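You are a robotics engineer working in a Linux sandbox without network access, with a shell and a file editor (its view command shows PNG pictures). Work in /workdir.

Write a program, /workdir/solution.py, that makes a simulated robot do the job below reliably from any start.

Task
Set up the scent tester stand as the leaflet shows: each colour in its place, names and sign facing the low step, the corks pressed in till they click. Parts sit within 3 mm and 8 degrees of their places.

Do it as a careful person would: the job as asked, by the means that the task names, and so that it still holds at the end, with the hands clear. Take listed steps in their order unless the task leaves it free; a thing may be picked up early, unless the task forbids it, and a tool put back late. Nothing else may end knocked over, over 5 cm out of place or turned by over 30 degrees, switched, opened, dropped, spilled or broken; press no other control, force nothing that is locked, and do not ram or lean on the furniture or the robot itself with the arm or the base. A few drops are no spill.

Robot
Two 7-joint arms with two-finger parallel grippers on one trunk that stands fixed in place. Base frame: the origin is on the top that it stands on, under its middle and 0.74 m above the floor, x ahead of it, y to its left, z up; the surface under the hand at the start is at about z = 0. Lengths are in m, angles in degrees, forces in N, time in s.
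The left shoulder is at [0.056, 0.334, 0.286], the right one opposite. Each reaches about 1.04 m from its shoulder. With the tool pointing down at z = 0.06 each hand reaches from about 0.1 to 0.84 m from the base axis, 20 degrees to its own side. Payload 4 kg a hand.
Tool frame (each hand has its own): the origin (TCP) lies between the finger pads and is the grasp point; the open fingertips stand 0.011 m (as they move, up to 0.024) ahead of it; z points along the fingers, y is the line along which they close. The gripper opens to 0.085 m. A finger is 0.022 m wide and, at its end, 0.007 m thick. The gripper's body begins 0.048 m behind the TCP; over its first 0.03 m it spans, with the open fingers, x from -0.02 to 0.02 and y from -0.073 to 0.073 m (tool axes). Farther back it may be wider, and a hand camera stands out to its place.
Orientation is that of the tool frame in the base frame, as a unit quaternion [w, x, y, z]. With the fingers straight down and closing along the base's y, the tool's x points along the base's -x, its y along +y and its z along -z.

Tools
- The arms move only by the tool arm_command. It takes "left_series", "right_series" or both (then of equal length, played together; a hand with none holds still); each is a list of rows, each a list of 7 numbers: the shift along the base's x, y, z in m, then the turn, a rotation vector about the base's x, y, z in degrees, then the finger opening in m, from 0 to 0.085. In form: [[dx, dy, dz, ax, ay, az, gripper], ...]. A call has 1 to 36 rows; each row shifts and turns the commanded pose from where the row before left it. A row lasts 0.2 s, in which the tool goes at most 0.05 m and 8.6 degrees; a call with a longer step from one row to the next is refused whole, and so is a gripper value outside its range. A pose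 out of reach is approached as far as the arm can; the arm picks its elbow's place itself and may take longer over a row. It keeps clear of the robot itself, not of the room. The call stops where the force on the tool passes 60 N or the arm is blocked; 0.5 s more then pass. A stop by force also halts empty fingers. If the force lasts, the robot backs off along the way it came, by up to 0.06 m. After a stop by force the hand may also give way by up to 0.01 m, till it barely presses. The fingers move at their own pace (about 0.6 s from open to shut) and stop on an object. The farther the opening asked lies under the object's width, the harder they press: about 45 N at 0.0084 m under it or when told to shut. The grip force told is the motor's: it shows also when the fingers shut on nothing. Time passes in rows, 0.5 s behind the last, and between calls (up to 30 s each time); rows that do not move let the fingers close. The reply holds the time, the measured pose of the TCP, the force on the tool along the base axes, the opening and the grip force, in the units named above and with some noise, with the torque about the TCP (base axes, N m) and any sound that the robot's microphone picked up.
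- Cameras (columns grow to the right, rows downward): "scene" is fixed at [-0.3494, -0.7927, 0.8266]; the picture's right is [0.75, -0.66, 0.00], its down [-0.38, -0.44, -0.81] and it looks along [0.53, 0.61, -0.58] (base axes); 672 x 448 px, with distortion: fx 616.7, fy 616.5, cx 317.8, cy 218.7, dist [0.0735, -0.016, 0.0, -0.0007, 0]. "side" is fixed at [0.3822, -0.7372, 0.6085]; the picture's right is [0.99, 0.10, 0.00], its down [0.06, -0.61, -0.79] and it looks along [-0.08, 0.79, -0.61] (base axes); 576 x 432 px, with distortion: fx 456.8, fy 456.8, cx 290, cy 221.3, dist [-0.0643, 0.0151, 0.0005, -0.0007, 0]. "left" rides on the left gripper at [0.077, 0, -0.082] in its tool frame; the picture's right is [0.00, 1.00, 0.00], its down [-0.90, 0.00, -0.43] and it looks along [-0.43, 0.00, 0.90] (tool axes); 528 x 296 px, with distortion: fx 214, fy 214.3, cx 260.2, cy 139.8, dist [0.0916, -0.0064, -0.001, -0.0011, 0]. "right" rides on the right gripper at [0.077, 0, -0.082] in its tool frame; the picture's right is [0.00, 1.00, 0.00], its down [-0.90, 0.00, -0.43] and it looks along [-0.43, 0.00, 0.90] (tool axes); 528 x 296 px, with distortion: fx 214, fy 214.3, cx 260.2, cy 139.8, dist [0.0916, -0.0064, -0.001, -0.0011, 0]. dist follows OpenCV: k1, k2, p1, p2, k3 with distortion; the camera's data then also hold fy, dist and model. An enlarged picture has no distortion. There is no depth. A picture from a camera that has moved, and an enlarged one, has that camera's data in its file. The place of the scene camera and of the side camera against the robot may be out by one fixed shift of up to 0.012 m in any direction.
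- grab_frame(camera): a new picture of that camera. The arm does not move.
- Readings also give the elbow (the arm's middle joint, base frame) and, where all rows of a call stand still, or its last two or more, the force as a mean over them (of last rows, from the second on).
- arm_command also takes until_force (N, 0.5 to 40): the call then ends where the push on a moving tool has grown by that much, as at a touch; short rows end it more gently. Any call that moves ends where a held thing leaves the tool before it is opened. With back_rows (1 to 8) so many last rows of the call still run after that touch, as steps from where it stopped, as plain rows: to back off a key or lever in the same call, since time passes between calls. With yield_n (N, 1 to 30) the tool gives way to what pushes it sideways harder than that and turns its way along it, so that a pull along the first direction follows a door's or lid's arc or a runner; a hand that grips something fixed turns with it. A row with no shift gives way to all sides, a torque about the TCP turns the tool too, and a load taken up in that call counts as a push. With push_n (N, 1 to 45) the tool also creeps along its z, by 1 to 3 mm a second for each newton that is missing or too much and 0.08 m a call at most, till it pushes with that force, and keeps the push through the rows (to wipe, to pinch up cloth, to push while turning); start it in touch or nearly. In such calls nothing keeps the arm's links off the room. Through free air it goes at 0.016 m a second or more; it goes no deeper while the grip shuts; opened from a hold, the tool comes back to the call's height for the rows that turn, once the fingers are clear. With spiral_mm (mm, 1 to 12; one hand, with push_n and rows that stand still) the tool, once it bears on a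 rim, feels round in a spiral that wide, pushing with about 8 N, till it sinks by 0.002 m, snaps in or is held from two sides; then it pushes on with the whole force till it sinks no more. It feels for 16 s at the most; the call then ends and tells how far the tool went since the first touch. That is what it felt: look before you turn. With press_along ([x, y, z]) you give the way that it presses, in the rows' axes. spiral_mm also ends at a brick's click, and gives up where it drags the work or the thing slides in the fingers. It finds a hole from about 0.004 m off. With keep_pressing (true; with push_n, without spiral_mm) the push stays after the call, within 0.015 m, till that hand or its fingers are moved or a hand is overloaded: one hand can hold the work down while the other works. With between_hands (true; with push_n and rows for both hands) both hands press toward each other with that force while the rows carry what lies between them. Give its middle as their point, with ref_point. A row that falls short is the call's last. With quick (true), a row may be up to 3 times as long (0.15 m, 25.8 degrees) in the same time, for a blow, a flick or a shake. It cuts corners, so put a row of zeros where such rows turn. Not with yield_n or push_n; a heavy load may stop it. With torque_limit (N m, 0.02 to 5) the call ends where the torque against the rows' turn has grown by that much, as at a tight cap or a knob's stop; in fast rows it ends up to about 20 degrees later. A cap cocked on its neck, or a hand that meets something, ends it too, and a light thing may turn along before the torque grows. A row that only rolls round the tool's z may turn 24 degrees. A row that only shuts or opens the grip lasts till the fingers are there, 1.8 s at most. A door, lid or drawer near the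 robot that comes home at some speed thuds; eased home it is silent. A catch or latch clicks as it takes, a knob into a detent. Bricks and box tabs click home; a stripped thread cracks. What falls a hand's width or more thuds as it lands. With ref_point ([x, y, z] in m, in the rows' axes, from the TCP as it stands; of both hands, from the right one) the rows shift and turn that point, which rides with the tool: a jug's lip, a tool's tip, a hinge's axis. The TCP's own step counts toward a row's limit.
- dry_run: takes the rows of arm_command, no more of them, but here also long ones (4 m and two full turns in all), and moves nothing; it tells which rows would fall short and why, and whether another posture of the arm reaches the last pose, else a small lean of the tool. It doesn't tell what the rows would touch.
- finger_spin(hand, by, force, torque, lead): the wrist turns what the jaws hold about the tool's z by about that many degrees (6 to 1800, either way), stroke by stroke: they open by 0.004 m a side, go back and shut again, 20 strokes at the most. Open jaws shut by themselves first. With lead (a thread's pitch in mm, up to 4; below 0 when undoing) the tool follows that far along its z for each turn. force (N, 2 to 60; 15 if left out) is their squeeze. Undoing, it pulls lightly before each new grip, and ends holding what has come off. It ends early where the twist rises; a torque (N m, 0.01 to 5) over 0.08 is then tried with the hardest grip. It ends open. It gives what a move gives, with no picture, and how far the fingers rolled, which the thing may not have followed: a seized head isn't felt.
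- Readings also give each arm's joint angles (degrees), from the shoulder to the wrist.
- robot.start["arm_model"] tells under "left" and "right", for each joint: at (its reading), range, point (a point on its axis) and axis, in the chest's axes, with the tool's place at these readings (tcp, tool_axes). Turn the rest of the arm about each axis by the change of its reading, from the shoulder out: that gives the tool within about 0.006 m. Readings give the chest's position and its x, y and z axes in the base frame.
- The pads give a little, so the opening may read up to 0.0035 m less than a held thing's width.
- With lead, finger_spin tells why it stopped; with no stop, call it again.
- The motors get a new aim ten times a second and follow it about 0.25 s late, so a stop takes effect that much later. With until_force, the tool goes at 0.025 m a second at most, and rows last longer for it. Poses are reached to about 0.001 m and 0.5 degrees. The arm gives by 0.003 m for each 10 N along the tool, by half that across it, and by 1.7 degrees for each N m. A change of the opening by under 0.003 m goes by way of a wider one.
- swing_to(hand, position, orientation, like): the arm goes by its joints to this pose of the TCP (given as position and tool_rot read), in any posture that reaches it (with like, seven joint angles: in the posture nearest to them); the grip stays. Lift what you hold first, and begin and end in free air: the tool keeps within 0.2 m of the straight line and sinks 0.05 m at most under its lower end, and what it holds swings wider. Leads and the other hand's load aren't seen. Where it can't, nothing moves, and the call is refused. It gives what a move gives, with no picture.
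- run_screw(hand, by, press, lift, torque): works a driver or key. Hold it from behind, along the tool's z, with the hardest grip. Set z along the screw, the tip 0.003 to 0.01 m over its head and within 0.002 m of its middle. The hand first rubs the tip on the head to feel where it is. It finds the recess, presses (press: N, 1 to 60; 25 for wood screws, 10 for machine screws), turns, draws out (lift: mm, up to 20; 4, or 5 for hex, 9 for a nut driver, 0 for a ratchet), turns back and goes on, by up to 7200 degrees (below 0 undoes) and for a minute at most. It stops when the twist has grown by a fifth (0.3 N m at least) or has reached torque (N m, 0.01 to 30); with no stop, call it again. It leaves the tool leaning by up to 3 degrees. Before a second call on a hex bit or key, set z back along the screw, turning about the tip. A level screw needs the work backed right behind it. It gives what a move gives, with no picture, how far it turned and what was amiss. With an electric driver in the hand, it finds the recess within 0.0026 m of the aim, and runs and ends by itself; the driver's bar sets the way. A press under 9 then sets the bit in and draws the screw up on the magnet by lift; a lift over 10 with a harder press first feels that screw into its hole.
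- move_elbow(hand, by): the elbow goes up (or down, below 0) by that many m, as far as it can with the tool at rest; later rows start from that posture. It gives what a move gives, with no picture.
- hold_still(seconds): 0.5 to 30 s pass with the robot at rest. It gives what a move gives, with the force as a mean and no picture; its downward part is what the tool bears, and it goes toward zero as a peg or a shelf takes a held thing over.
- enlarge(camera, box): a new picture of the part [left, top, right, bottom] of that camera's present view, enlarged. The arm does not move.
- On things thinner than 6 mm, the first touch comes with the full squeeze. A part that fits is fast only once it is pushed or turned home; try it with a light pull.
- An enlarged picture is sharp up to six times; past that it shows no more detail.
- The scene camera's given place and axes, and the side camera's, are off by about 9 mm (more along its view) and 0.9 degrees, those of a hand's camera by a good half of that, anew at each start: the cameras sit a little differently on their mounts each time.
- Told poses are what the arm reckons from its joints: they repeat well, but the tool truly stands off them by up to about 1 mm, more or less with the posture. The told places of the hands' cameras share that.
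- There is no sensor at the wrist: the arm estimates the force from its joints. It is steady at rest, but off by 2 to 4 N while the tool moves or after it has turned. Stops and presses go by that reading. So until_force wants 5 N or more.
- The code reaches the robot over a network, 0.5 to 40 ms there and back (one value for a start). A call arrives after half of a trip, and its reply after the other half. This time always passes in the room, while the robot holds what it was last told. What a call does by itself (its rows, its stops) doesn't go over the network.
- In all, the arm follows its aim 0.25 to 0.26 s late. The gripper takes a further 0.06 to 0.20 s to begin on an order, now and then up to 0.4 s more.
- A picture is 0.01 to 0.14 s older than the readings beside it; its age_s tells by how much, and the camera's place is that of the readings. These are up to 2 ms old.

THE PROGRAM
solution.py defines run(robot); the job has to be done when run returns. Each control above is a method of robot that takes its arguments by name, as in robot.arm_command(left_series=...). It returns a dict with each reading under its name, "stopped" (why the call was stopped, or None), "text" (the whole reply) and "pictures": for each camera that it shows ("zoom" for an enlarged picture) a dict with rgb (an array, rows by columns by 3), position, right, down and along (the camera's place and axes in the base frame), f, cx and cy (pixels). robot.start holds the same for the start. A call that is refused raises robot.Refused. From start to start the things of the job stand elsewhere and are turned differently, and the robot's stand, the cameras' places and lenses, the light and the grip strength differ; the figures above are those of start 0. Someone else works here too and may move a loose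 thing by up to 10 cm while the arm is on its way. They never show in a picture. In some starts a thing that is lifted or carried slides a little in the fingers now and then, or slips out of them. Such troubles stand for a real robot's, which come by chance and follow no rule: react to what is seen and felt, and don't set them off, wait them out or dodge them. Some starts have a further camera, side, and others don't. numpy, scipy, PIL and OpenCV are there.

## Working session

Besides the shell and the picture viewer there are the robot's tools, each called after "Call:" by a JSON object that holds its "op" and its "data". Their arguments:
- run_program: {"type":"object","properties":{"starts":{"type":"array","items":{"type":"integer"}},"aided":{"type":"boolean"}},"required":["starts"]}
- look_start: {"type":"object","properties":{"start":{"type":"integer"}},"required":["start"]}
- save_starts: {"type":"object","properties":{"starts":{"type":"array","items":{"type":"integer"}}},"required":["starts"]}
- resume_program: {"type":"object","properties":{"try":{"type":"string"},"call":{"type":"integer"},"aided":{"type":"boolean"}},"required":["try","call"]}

Start 0 reads:
time: 0.0
left_position: [0.4516, 0.3027, 0.3014]
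left_tool_rot: [0.001, 0.0, 1.0, 0.0]
left_contact_force: [0.0, 0.0, 0.0]
left_ft_torque: [0.0, 0.0, 0.0]
left_width: 0.0853
left_grasp_force: 0.1
left_joint angles: [-46.6, 38.3, -88.7, 92.0, 38.3, 87.6, 136.3]
left_elbow: [0.227, 0.524, 0.62]
right_position: [0.4521, -0.0838, 0.2666]
right_tool_rot: [0.0, 0.0, 1.0, 0.0]
right_contact_force: [0.0, 0.0, 0.0]
right_ft_torque: [0.0, 0.0, 0.0]
right_width: 0.0853
right_grasp_force: 0.0
right_joint angles: [13.0, 25.9, -29.2, 84.2, 12.9, 73.2, 136.6]
right_elbow: [0.238, -0.2951, 0.6661]
chest position: [-0.0002, -0.0001, 0.2856]
chest axes: [[1.0, 0.0, 0.0], [0.0, 1.0, 0.0], [0.0, 0.0, 1.0]]
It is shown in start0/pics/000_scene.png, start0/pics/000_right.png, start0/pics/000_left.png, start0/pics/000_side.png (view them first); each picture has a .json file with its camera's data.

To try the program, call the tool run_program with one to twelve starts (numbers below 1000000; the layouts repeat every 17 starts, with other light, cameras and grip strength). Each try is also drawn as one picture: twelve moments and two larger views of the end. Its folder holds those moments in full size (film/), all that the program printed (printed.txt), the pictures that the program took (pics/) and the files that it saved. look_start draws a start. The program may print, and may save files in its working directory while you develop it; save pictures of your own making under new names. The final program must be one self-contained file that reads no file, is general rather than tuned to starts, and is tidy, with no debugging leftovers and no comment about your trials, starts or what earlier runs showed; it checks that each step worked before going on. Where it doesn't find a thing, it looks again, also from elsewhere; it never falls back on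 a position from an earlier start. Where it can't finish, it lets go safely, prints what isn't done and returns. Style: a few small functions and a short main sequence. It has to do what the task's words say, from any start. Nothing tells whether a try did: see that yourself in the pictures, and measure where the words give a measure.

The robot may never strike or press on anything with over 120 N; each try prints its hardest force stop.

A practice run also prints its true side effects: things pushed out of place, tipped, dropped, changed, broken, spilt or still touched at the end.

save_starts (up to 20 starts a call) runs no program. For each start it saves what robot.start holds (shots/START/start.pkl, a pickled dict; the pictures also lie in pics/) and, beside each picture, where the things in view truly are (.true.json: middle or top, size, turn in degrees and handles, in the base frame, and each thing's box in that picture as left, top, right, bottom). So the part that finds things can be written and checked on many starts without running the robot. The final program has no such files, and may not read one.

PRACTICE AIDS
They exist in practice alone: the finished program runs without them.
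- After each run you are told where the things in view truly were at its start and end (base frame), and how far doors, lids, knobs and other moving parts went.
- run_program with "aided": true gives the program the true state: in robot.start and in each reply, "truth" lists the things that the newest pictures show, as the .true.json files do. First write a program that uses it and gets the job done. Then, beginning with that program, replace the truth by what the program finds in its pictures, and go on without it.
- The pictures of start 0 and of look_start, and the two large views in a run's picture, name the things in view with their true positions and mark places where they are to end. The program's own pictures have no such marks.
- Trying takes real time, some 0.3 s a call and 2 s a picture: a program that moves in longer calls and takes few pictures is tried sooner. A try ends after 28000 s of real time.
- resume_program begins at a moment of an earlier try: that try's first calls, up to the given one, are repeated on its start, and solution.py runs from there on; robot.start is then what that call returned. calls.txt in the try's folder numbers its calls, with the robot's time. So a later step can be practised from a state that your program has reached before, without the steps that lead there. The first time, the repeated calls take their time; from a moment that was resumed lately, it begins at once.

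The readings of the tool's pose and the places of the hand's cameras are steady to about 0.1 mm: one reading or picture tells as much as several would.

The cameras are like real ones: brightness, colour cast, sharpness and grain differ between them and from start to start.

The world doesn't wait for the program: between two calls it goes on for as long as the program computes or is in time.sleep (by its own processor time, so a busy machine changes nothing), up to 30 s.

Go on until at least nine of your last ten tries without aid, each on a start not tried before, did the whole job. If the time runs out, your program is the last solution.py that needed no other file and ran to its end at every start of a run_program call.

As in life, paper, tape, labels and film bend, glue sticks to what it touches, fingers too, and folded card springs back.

```bash
cd /workdir; ls -laR . | head -50; cat start0/pics/*.json; nproc; free -g; python3 -V
```

```text
.:
total 16
drwxr-xr-x  4 agent agent 4096 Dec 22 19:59 .
drwxr-xr-x 22 root  root  4096 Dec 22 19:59 ..
drwxr-xr-x  2 agent agent 4096 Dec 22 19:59 pics
drwxr-xr-x  3 agent agent 4096 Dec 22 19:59 start0

./pics:
total 8
drwxr-xr-x 2 agent agent 4096 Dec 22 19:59 .
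drwxr-xr-x 4 agent agent 4096 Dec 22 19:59 ..

./start0:
total 12
drwxr-xr-x 3 agent agent 4096 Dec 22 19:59 .
drwxr-xr-x 4 agent agent 4096 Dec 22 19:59 ..
drwxr-xr-x 2 agent agent 4096 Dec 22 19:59 pics

./start0/pics:
total 1292
drwxr-xr-x 2 agent agent   4096 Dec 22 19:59 .
drwxr-xr-x 3 agent agent   4096 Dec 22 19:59 ..
-rw-r--r-- 1 agent agent    276 Jan  1  1970 000_left.json
-rw-r--r-- 1 agent agent 242234 Jan  1  1970 000_left.png
-rw-r--r-- 1 agent agent    275 Jan  1  1970 000_right.json
-rw-r--r-- 1 agent agent 212948 Jan  1  1970 000_right.png
-rw-r--r-- 1 agent agent    274 Jan  1  1970 000_scene.json
-rw-r--r-- 1 agent agent 416446 Jan  1  1970 000_scene.png
-rw-r--r-- 1 agent agent    277 Jan  1  1970 000_side.json
-rw-r--r-- 1 agent agent 417936 Jan  1  1970 000_side.png
{"position": [0.3753, 0.3024, 0.3823], "right": [-0.0013, 1.0, -0.0014], "down": [0.9029, 0.0018, 0.4298], "along": [0.4298, -0.0007, -0.9029], "f": 214.0, "cx": 260.2, "cy": 139.8, "fy": 214.3, "dist": [0.0916, -0.0064, -0.001, -0.0011, 0], "model": "radial", "age_s": 0.046}{"position": [0.3761, -0.0844, 0.3478], "right": [-0.0009, 1.0, -0.0009], "down": [0.9038, 0.0011, 0.428], "along": [0.428, -0.0005, -0.9038], "f": 214.0, "cx": 260.2, "cy": 139.8, "fy": 214.3, "dist": [0.0916, -0.0064, -0.001, -0.0011, 0], "model": "radial", "age_s": 0.044}{"position": [-0.3494, -0.7927, 0.8266], "right": [0.7536, -0.6573, 0.0], "down": [-0.3833, -0.4394, -0.8125], "along": [0.5341, 0.6123, -0.583], "f": 616.7, "cx": 317.8, "cy": 218.7, "fy": 616.5, "dist": [0.0735, -0.016, 0.0, -0.0007, 0], "model": "radial", "age_s": 0.022}{"position": [0.3822, -0.7372, 0.6085], "right": [0.9945, 0.1044, 0.0], "down": [0.0635, -0.6051, -0.7936], "along": [-0.0828, 0.7893, -0.6084], "f": 456.8, "cx": 290.0, "cy": 221.3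, "fy": 456.8, "dist": [-0.0643, 0.0151, 0.0005, -0.0007, 0], "model": "radial", "age_s": 0.034}2
               total        used        free      shared  buff/cache   available
Mem:               3           0           3           0           0           3
Swap:              0           0           0
Python 3.13.15
```

View /workdir/start0/pics/000_scene.png

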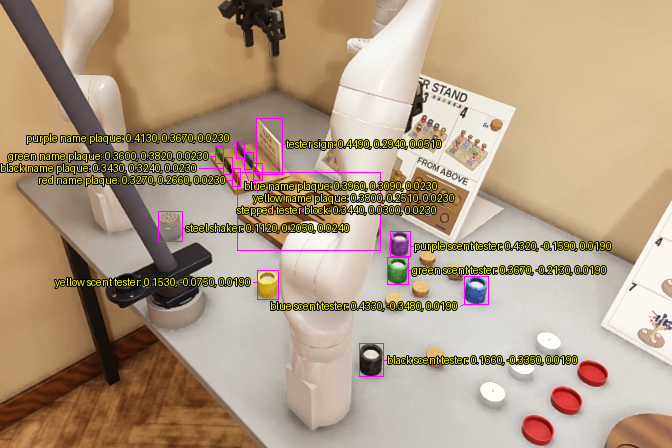

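View /workdir/start0/pics/000_right.png

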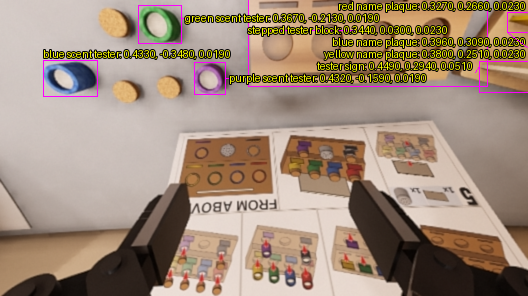

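View /workdir/start0/pics/000_left.png

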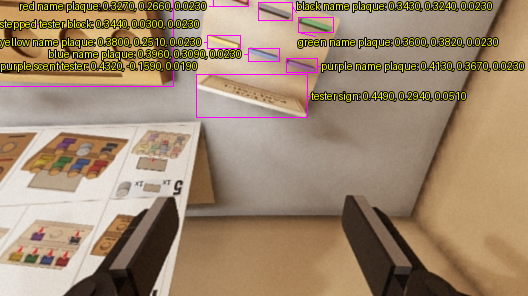

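View /workdir/start0/pics/000_side.png

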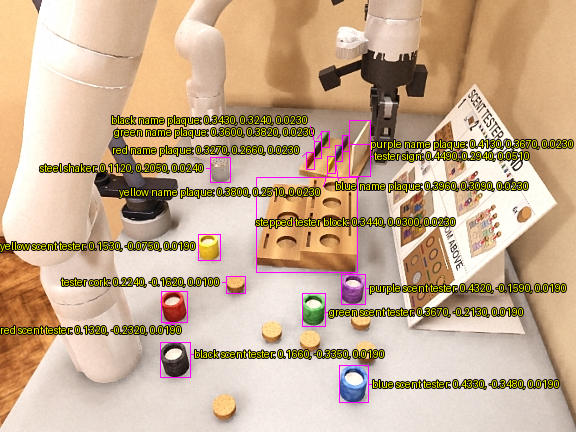

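Call:
{"op": "save_starts", "data": {"starts": [0,1,2,3,4,5,6,7,8,9,10,11,12,13,14,15,16]}}

```text
shots/0: start.pkl, pics/000_scene.true.json, pics/000_right.true.json, pics/000_left.true.json, pics/000_side.true.json
shots/1: start.pkl, pics/000_scene.true.json, pics/000_right.true.json, pics/000_left.true.json, pics/000_side.true.json
shots/2: start.pkl, pics/000_scene.true.json, pics/000_right.true.json, pics/000_left.true.json, pics/000_side.true.json
shots/3: start.pkl, pics/000_scene.true.json, pics/000_right.true.json, pics/000_left.true.json, pics/000_side.true.json
shots/4: start.pkl, pics/000_scene.true.json, pics/000_right.true.json, pics/000_left.true.json, pics/000_side.true.json
shots/5: start.pkl, pics/000_scene.true.json, pics/000_right.true.json, pics/000_left.true.json, pics/000_side.true.json
shots/6: start.pkl, pics/000_scene.true.json, pics/000_right.true.json, pics/000_left.true.json, pics/000_side.true.json
shots/7: start.pkl, pics/000_scene.true.json, pics/000_right.true.json, pics/000_left.true.json, pics/000_side.true.json
shots/8: start.pkl, pics/000_scene.true.json, pics/000_right.true.json, pics/000_left.true.json, pics/000_side.true.json
shots/9: start.pkl, pics/000_scene.true.json, pics/000_right.true.json, pics/000_left.true.json, pics/000_side.true.json
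shots/10: start.pkl, pics/000_scene.true.json, pics/000_right.true.json, pics/000_left.true.json, pics/000_side.true.json
shots/11: start.pkl, pics/000_scene.true.json, pics/000_right.true.json, pics/000_left.true.json, pics/000_side.true.json
shots/12: start.pkl, pics/000_scene.true.json, pics/000_right.true.json, pics/000_left.true.json, pics/000_side.true.json
shots/13: start.pkl, pics/000_scene.true.json, pics/000_right.true.json, pics/000_left.true.json, pics/000_side.true.json
shots/14: start.pkl, pics/000_scene.true.json, pics/000_right.true.json, pics/000_left.true.json, pics/000_side.true.json
shots/15: start.pkl, pics/000_scene.true.json, pics/000_right.true.json, pics/000_left.true.json, pics/000_side.true.json
shots/16: start.pkl, pics/000_scene.true.json, pics/000_right.true.json, pics/000_left.true.json, pics/000_side.true.json
```

```bash
cd /workdir; ls -R shots | head -40; cat shots/0/pics/*side.true.json; python3 -c "
import cv2,scipy,numpy,PIL;print(cv2.__version__,scipy.__version__,numpy.__version__,PIL.__version__)"; pip list 2>/dev/null
```

```text
shots:
0
1
10
11
12
13
14
15
16
2
3
4
5
6
7
8
9

shots/0:
pics
start.pkl

shots/0/pics:
000_left.json
000_left.png
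000_left.true.json
000_right.json
000_right.png
000_right.true.json
000_scene.json
000_scene.png
000_scene.true.json
000_side.json
000_side.png
000_side.true.json

shots/1:
pics
start.pkl
{"time_s": 0.0, "things": [{"name": "stepped tester block", "centre": [0.344, 0.03, 0.023], "size": [0.256, 0.188, 0.046], "yaw": -90.0, "tilt": 0, "foot_top_z": [0.0, 0.046], "box": [256, 177, 357, 272]}, {"name": "red scent tester", "centre": [0.132, -0.232, 0.019], "size": [0.038, 0.038, 0.038], "yaw": 7.0, "tilt": 0, "foot_top_z": [0.0, 0.038], "box": [161, 291, 187, 322]}, {"name": "red name plaque", "centre": [0.327, 0.266, 0.023], "size": [0.044, 0.005, 0.034], "yaw": -106.0, "tilt": 0, "foot_top_z": [0.006, 0.04], "box": [306, 152, 314, 169]}, {"name": "blue scent tester", "centre": [0.433, -0.348, 0.019], "size": [0.038, 0.038, 0.038], "yaw": 1.0, "tilt": 0, "foot_top_z": [0.0, 0.038], "box": [339, 365, 368, 402]}, {"name": "blue name plaque", "centre": [0.396, 0.309, 0.023], "size": [0.044, 0.005, 0.034], "yaw": -106.0, "tilt": 0, "foot_top_z": [0.006, 0.04], "box": [335, 145, 342, 161]}, {"name": "green scent tester", "centre": [0.367, -0.213, 0.019], "size": [0.038, 0.038, 0.038], "yaw": 103.0, "tilt": 0, "foot_top_z": [0.0, 0.038], "box": [302, 293, 325, 326]}, {"name": "green name plaque", "centre": [0.36, 0.382, 0.023], "size": [0.044, 0.005, 0.034], "yaw": -106.0, "tilt": 0, "foot_top_z": [0.006, 0.04], "box": [321, 131, 329, 147]}, {"name": "yellow scent tester", "centre": [0.153, -0.075, 0.019], "size": [0.038, 0.038, 0.038], "yaw": -146.0, "tilt": 0, "foot_top_z": [0.0, 0.038], "box": [198, 234, 220, 260]}, {"name": "yellow name plaque", "centre": [0.38, 0.251, 0.023], "size": [0.044, 0.005, 0.034], "yaw": -106.0, "tilt": 0, "foot_top_z": [0.006, 0.04], "box": [327, 156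, 335, 173]}, {"name": "black scent tester", "centre": [0.166, -0.335, 0.019], "size": [0.038, 0.038, 0.038], "yaw": -105.0, "tilt": 0, "foot_top_z": [0.0, 0.038], "box": [160, 342, 190, 377]}, {"name": "black name plaque", "centre": [0.343, 0.324, 0.023], "size": [0.044, 0.005, 0.034], "yaw": -106.0, "tilt": 0, "foot_top_z": [0.006, 0.04], "box": [314, 141, 321, 158]}, {"name": "purple scent tester", "centre": [0.432, -0.159, 0.019], "size": [0.038, 0.038, 0.038], "yaw": -146.0, "tilt": 0, "foot_top_z": [0.0, 0.038], "box": [341, 274, 365, 304]}, {"name": "purple name plaque", "centre": [0.413, 0.367, 0.023], "size": [0.044, 0.005, 0.034], "yaw": -106.0, "tilt": 0, "foot_top_z": [0.006, 0.04], "box": [342, 135, 349, 151]}, {"name": "tester sign", "centre": [0.449, 0.294, 0.051], "size": [0.15, 0.005, 0.09], "yaw": -106.0, "tilt": 0, "foot_top_z": [0.006, 0.096], "box": [349, 120, 370, 176]}, {"name": "steel shaker", "centre": [0.112, 0.205, 0.024], "size": [0.044, 0.044, 0.048], "yaw": -23.0, "tilt": 0, "foot_top_z": [0.0, 0.048], "box": [210, 157, 230, 182]}, {"name": "tester cork", "centre": [0.224, -0.162, 0.01], "size": [0.032, 0.032, 0.019], "yaw": -127.0, "tilt": 0, "foot_top_z": [0.0, 0.019], "box": [226, 276, 245, 293]}]}4.12.0 1.16.1 2.3.5 12.3.0
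```

```bash
cd /workdir; cat > mont.py <<'E'
import sys,cv2,numpy as np
def mont(files,out,cols=3,w=None):
    ims=[cv2.imread(f) for f in files]
    if w: ims=[cv2.resize(i,(w,int(i.shape[0]*w/i.shape[1])),interpolation=cv2.INTER_AREA if i.shape[1]>w else cv2.INTER_CUBIC) for i in ims]
    H=max(i.shape[0] for i in ims);W=max(i.shape[1] for i in ims)
    rows=(len(ims)+cols-1)//cols
    M=np.zeros((rows*H,cols*W,3),np.uint8)
    for k,i in enumerate(ims):
        i=i.copy();cv2.putText(i,files[k][-34:],(3,12),0,0.45,(0,0,255),1)
        M[k//cols*H:k//cols*H+i.shape[0],k%cols*W:k%cols*W+i.shape[1]]=i
    cv2.imwrite(out,M)
if __name__=='__main__':
    mont(sys.argv[4:],sys.argv[1],int(sys.argv[2]),int(sys.argv[3]) or None)
E
python3 mont.py /tmp/a.png 3 0 shots/{0..8}/pics/000_side.png;python3 mont.py /tmp/b.png 3 0 shots/{9..16}/pics/000_side.png; python3 mont.py /tmp/c.png 3 0 shots/{0..8}/pics/000_scene.png
python3 -c "
import pickle
s=pickle.load(open('shots/0/start.pkl','rb'))
for k,v in s.items():
    if k!='pictures': print(k,v)
for k,v in s['pictures'].items(): print(k,{a:(b if a!='rgb' else b.shape) for a,b in v.items()})
"
```

```text
stopped None
text time: 0.0
left_position: [0.4516, 0.3027, 0.3014]
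left_tool_rot: [0.001, 0.0, 1.0, 0.0]
left_contact_force: [0.0, 0.0, 0.0]
left_ft_torque: [0.0, 0.0, 0.0]
left_width: 0.0853
left_grasp_force: 0.1
left_joint angles: [-46.6, 38.3, -88.7, 92.0, 38.3, 87.6, 136.3]
left_elbow: [0.227, 0.524, 0.62]
right_position: [0.4521, -0.0838, 0.2666]
right_tool_rot: [0.0, 0.0, 1.0, 0.0]
right_contact_force: [0.0, 0.0, 0.0]
right_ft_torque: [0.0, 0.0, 0.0]
right_width: 0.0853
right_grasp_force: 0.0
right_joint angles: [13.0, 25.9, -29.2, 84.2, 12.9, 73.2, 136.6]
right_elbow: [0.238, -0.2951, 0.6661]
chest position: [-0.0002, -0.0001, 0.2856]
chest axes: [[1.0, 0.0, 0.0], [0.0, 1.0, 0.0], [0.0, 0.0, 1.0]]
time 0.0
left_position [0.4516, 0.3027, 0.3014]
left_tool_rot [0.001, 0.0, 1.0, 0.0]
left_contact_force [0.0, 0.0, 0.0]
left_ft_torque [0.0, 0.0, 0.0]
left_width 0.0853
left_grasp_force 0.1
left_joint angles [-46.6, 38.3, -88.7, 92.0, 38.3, 87.6, 136.3]
left_elbow [0.227, 0.524, 0.62]
right_position [0.4521, -0.0838, 0.2666]
right_tool_rot [0.0, 0.0, 1.0, 0.0]
right_contact_force [0.0, 0.0, 0.0]
right_ft_torque [0.0, 0.0, 0.0]
right_width 0.0853
right_grasp_force 0.0
right_joint angles [13.0, 25.9, -29.2, 84.2, 12.9, 73.2, 136.6]
right_elbow [0.238, -0.2951, 0.6661]
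chest position [-0.0002, -0.0001, 0.2856]
chest axes [[1.0, 0.0, 0.0], [0.0, 1.0, 0.0], [0.0, 0.0, 1.0]]
arm_model {'left': {'at': [-46.57, 38.31, -88.69, 91.98, 38.35, 87.56, 136.34], 'range': [[-175.0, 175.0], [-126.0, 126.0], [-175.0, 175.0], [2.0, 145.0], [-175.0, 175.0], [-117.0, 117.0], [-175.0, 175.0]], 'point': [[0.06, 0.33, -0.1283], [0.0561, 0.3337, 0.0], [0.1411, 0.4328, 0.1651], [0.2274, 0.5238, 0.3342], [0.3748, 0.3763, 0.3295], [0.4513, 0.3032, 0.3251], [0.4514, 0.3029, 0.1577]], 'axis': [[0.0, 0.0, -1.0], [-0.7263, 0.6874, 0.0], [0.4261, 0.4502, 0.7847], [0.5227, 0.5854, -0.6197], [0.7232, -0.6894, -0.0413], [0.69, 0.7238, 0.0002], [0.0011, -0.0008, -1.0]], 'slides': [False, False, False, False, False, False, False], 'tcp': [0.4515, 0.3028, 0.0156], 'tool_axes': [[-1.0, -0.0005, -0.0011], [-0.0005, 1.0, -0.0008], [0.0011, -0.0008, -1.0]]}, 'right': {'at': [12.96, 25.92, -29.19, 84.23, 12.85, 73.23, 136.6], 'range': [[-175.0, 175.0], [-126.0, 126.0], [-175.0, 175.0], [2.0, 145.0], [-175.0, 175.0], [-117.0, 117.0], [-175.0, 175.0]], 'point': [[0.06, -0.33, -0.1283], [0.0612, -0.3352, 0.0], [0.1522, -0.3208, 0.1893], [0.2379, -0.2954, 0.3798], [0.3788, -0.1535, 0.3209], [0.4524, -0.0837, 0.2903], [0.4522, -0.0836, 0.1228]], 'axis': [[0.0, 0.0, 1.0], [-0.2242, 0.9745, 0.0], [-0.4259, -0.098, -0.8994], [-0.6232, 0.7524, 0.2132], [-0.6954, -0.6579, 0.2892], [-0.6872, 0.7265, 0.0003], [0.0006, 0.0002, 1.0]], 'slides': [False, False, False, False, False, False, False], 'tcp': [0.4521, -0.0836, -0.0192], 'tool_axes': [[-1.0, -0.0002, 0.0006], [-0.0002, 1.0, -0.0002], [-0.0006, -0.0002, -1.0]]}}
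scene {'position': array([-0.3494, -0.7927,  0.8266]), 'right': array([ 0.7536, -0.6573,  0.    ]), 'down': array([-0.3833, -0.4394, -0.8125]), 'along': array([ 0.5341,  0.6123, -0.583 ]), 'f': 616.7, 'cx': 317.8, 'cy': 218.7, 'fy': 616.5, 'dist': array([ 0.0735, -0.016 ,  0.    , -0.0007,  0.    ]), 'model': 'radial', 'age_s': 0.022, 'rgb': (448, 672, 3)}
right {'position': array([ 0.3761, -0.0844,  0.3478]), 'right': array([-9.e-04,  1.e+00, -9.e-04]), 'down': array([0.9038, 0.0011, 0.428 ]), 'along': array([ 4.280e-01, -5.000e-04, -9.038e-01]), 'f': 214.0, 'cx': 260.2, 'cy': 139.8, 'fy': 214.3, 'dist': array([ 0.0916, -0.0064, -0.001 , -0.0011,  0.    ]), 'model': 'radial', 'age_s': 0.044, 'rgb': (296, 528, 3)}
left {'position': array([0.3753, 0.3024, 0.3823]), 'right': array([-0.0013,  1.    , -0.0014]), 'down': array([0.9029, 0.0018, 0.4298]), 'along': array([ 4.298e-01, -7.000e-04, -9.029e-01]), 'f': 214.0, 'cx': 260.2, 'cy': 139.8, 'fy': 214.3, 'dist': array([ 0.0916, -0.0064, -0.001 , -0.0011,  0.    ]), 'model': 'radial', 'age_s': 0.046, 'rgb': (296, 528, 3)}
side {'position': array([ 0.3822, -0.7372,  0.6085]), 'right': array([0.9945, 0.1044, 0.    ]), 'down': array([ 0.0635, -0.6051, -0.7936]), 'along': array([-0.0828,  0.7893, -0.6084]), 'f': 456.8, 'cx': 290.0, 'cy': 221.3, 'fy': 456.8, 'dist': array([-0.0643,  0.0151,  0.0005, -0.0007,  0.    ]), 'model': 'radial', 'age_s': 0.034, 'rgb': (432, 576, 3)}
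```

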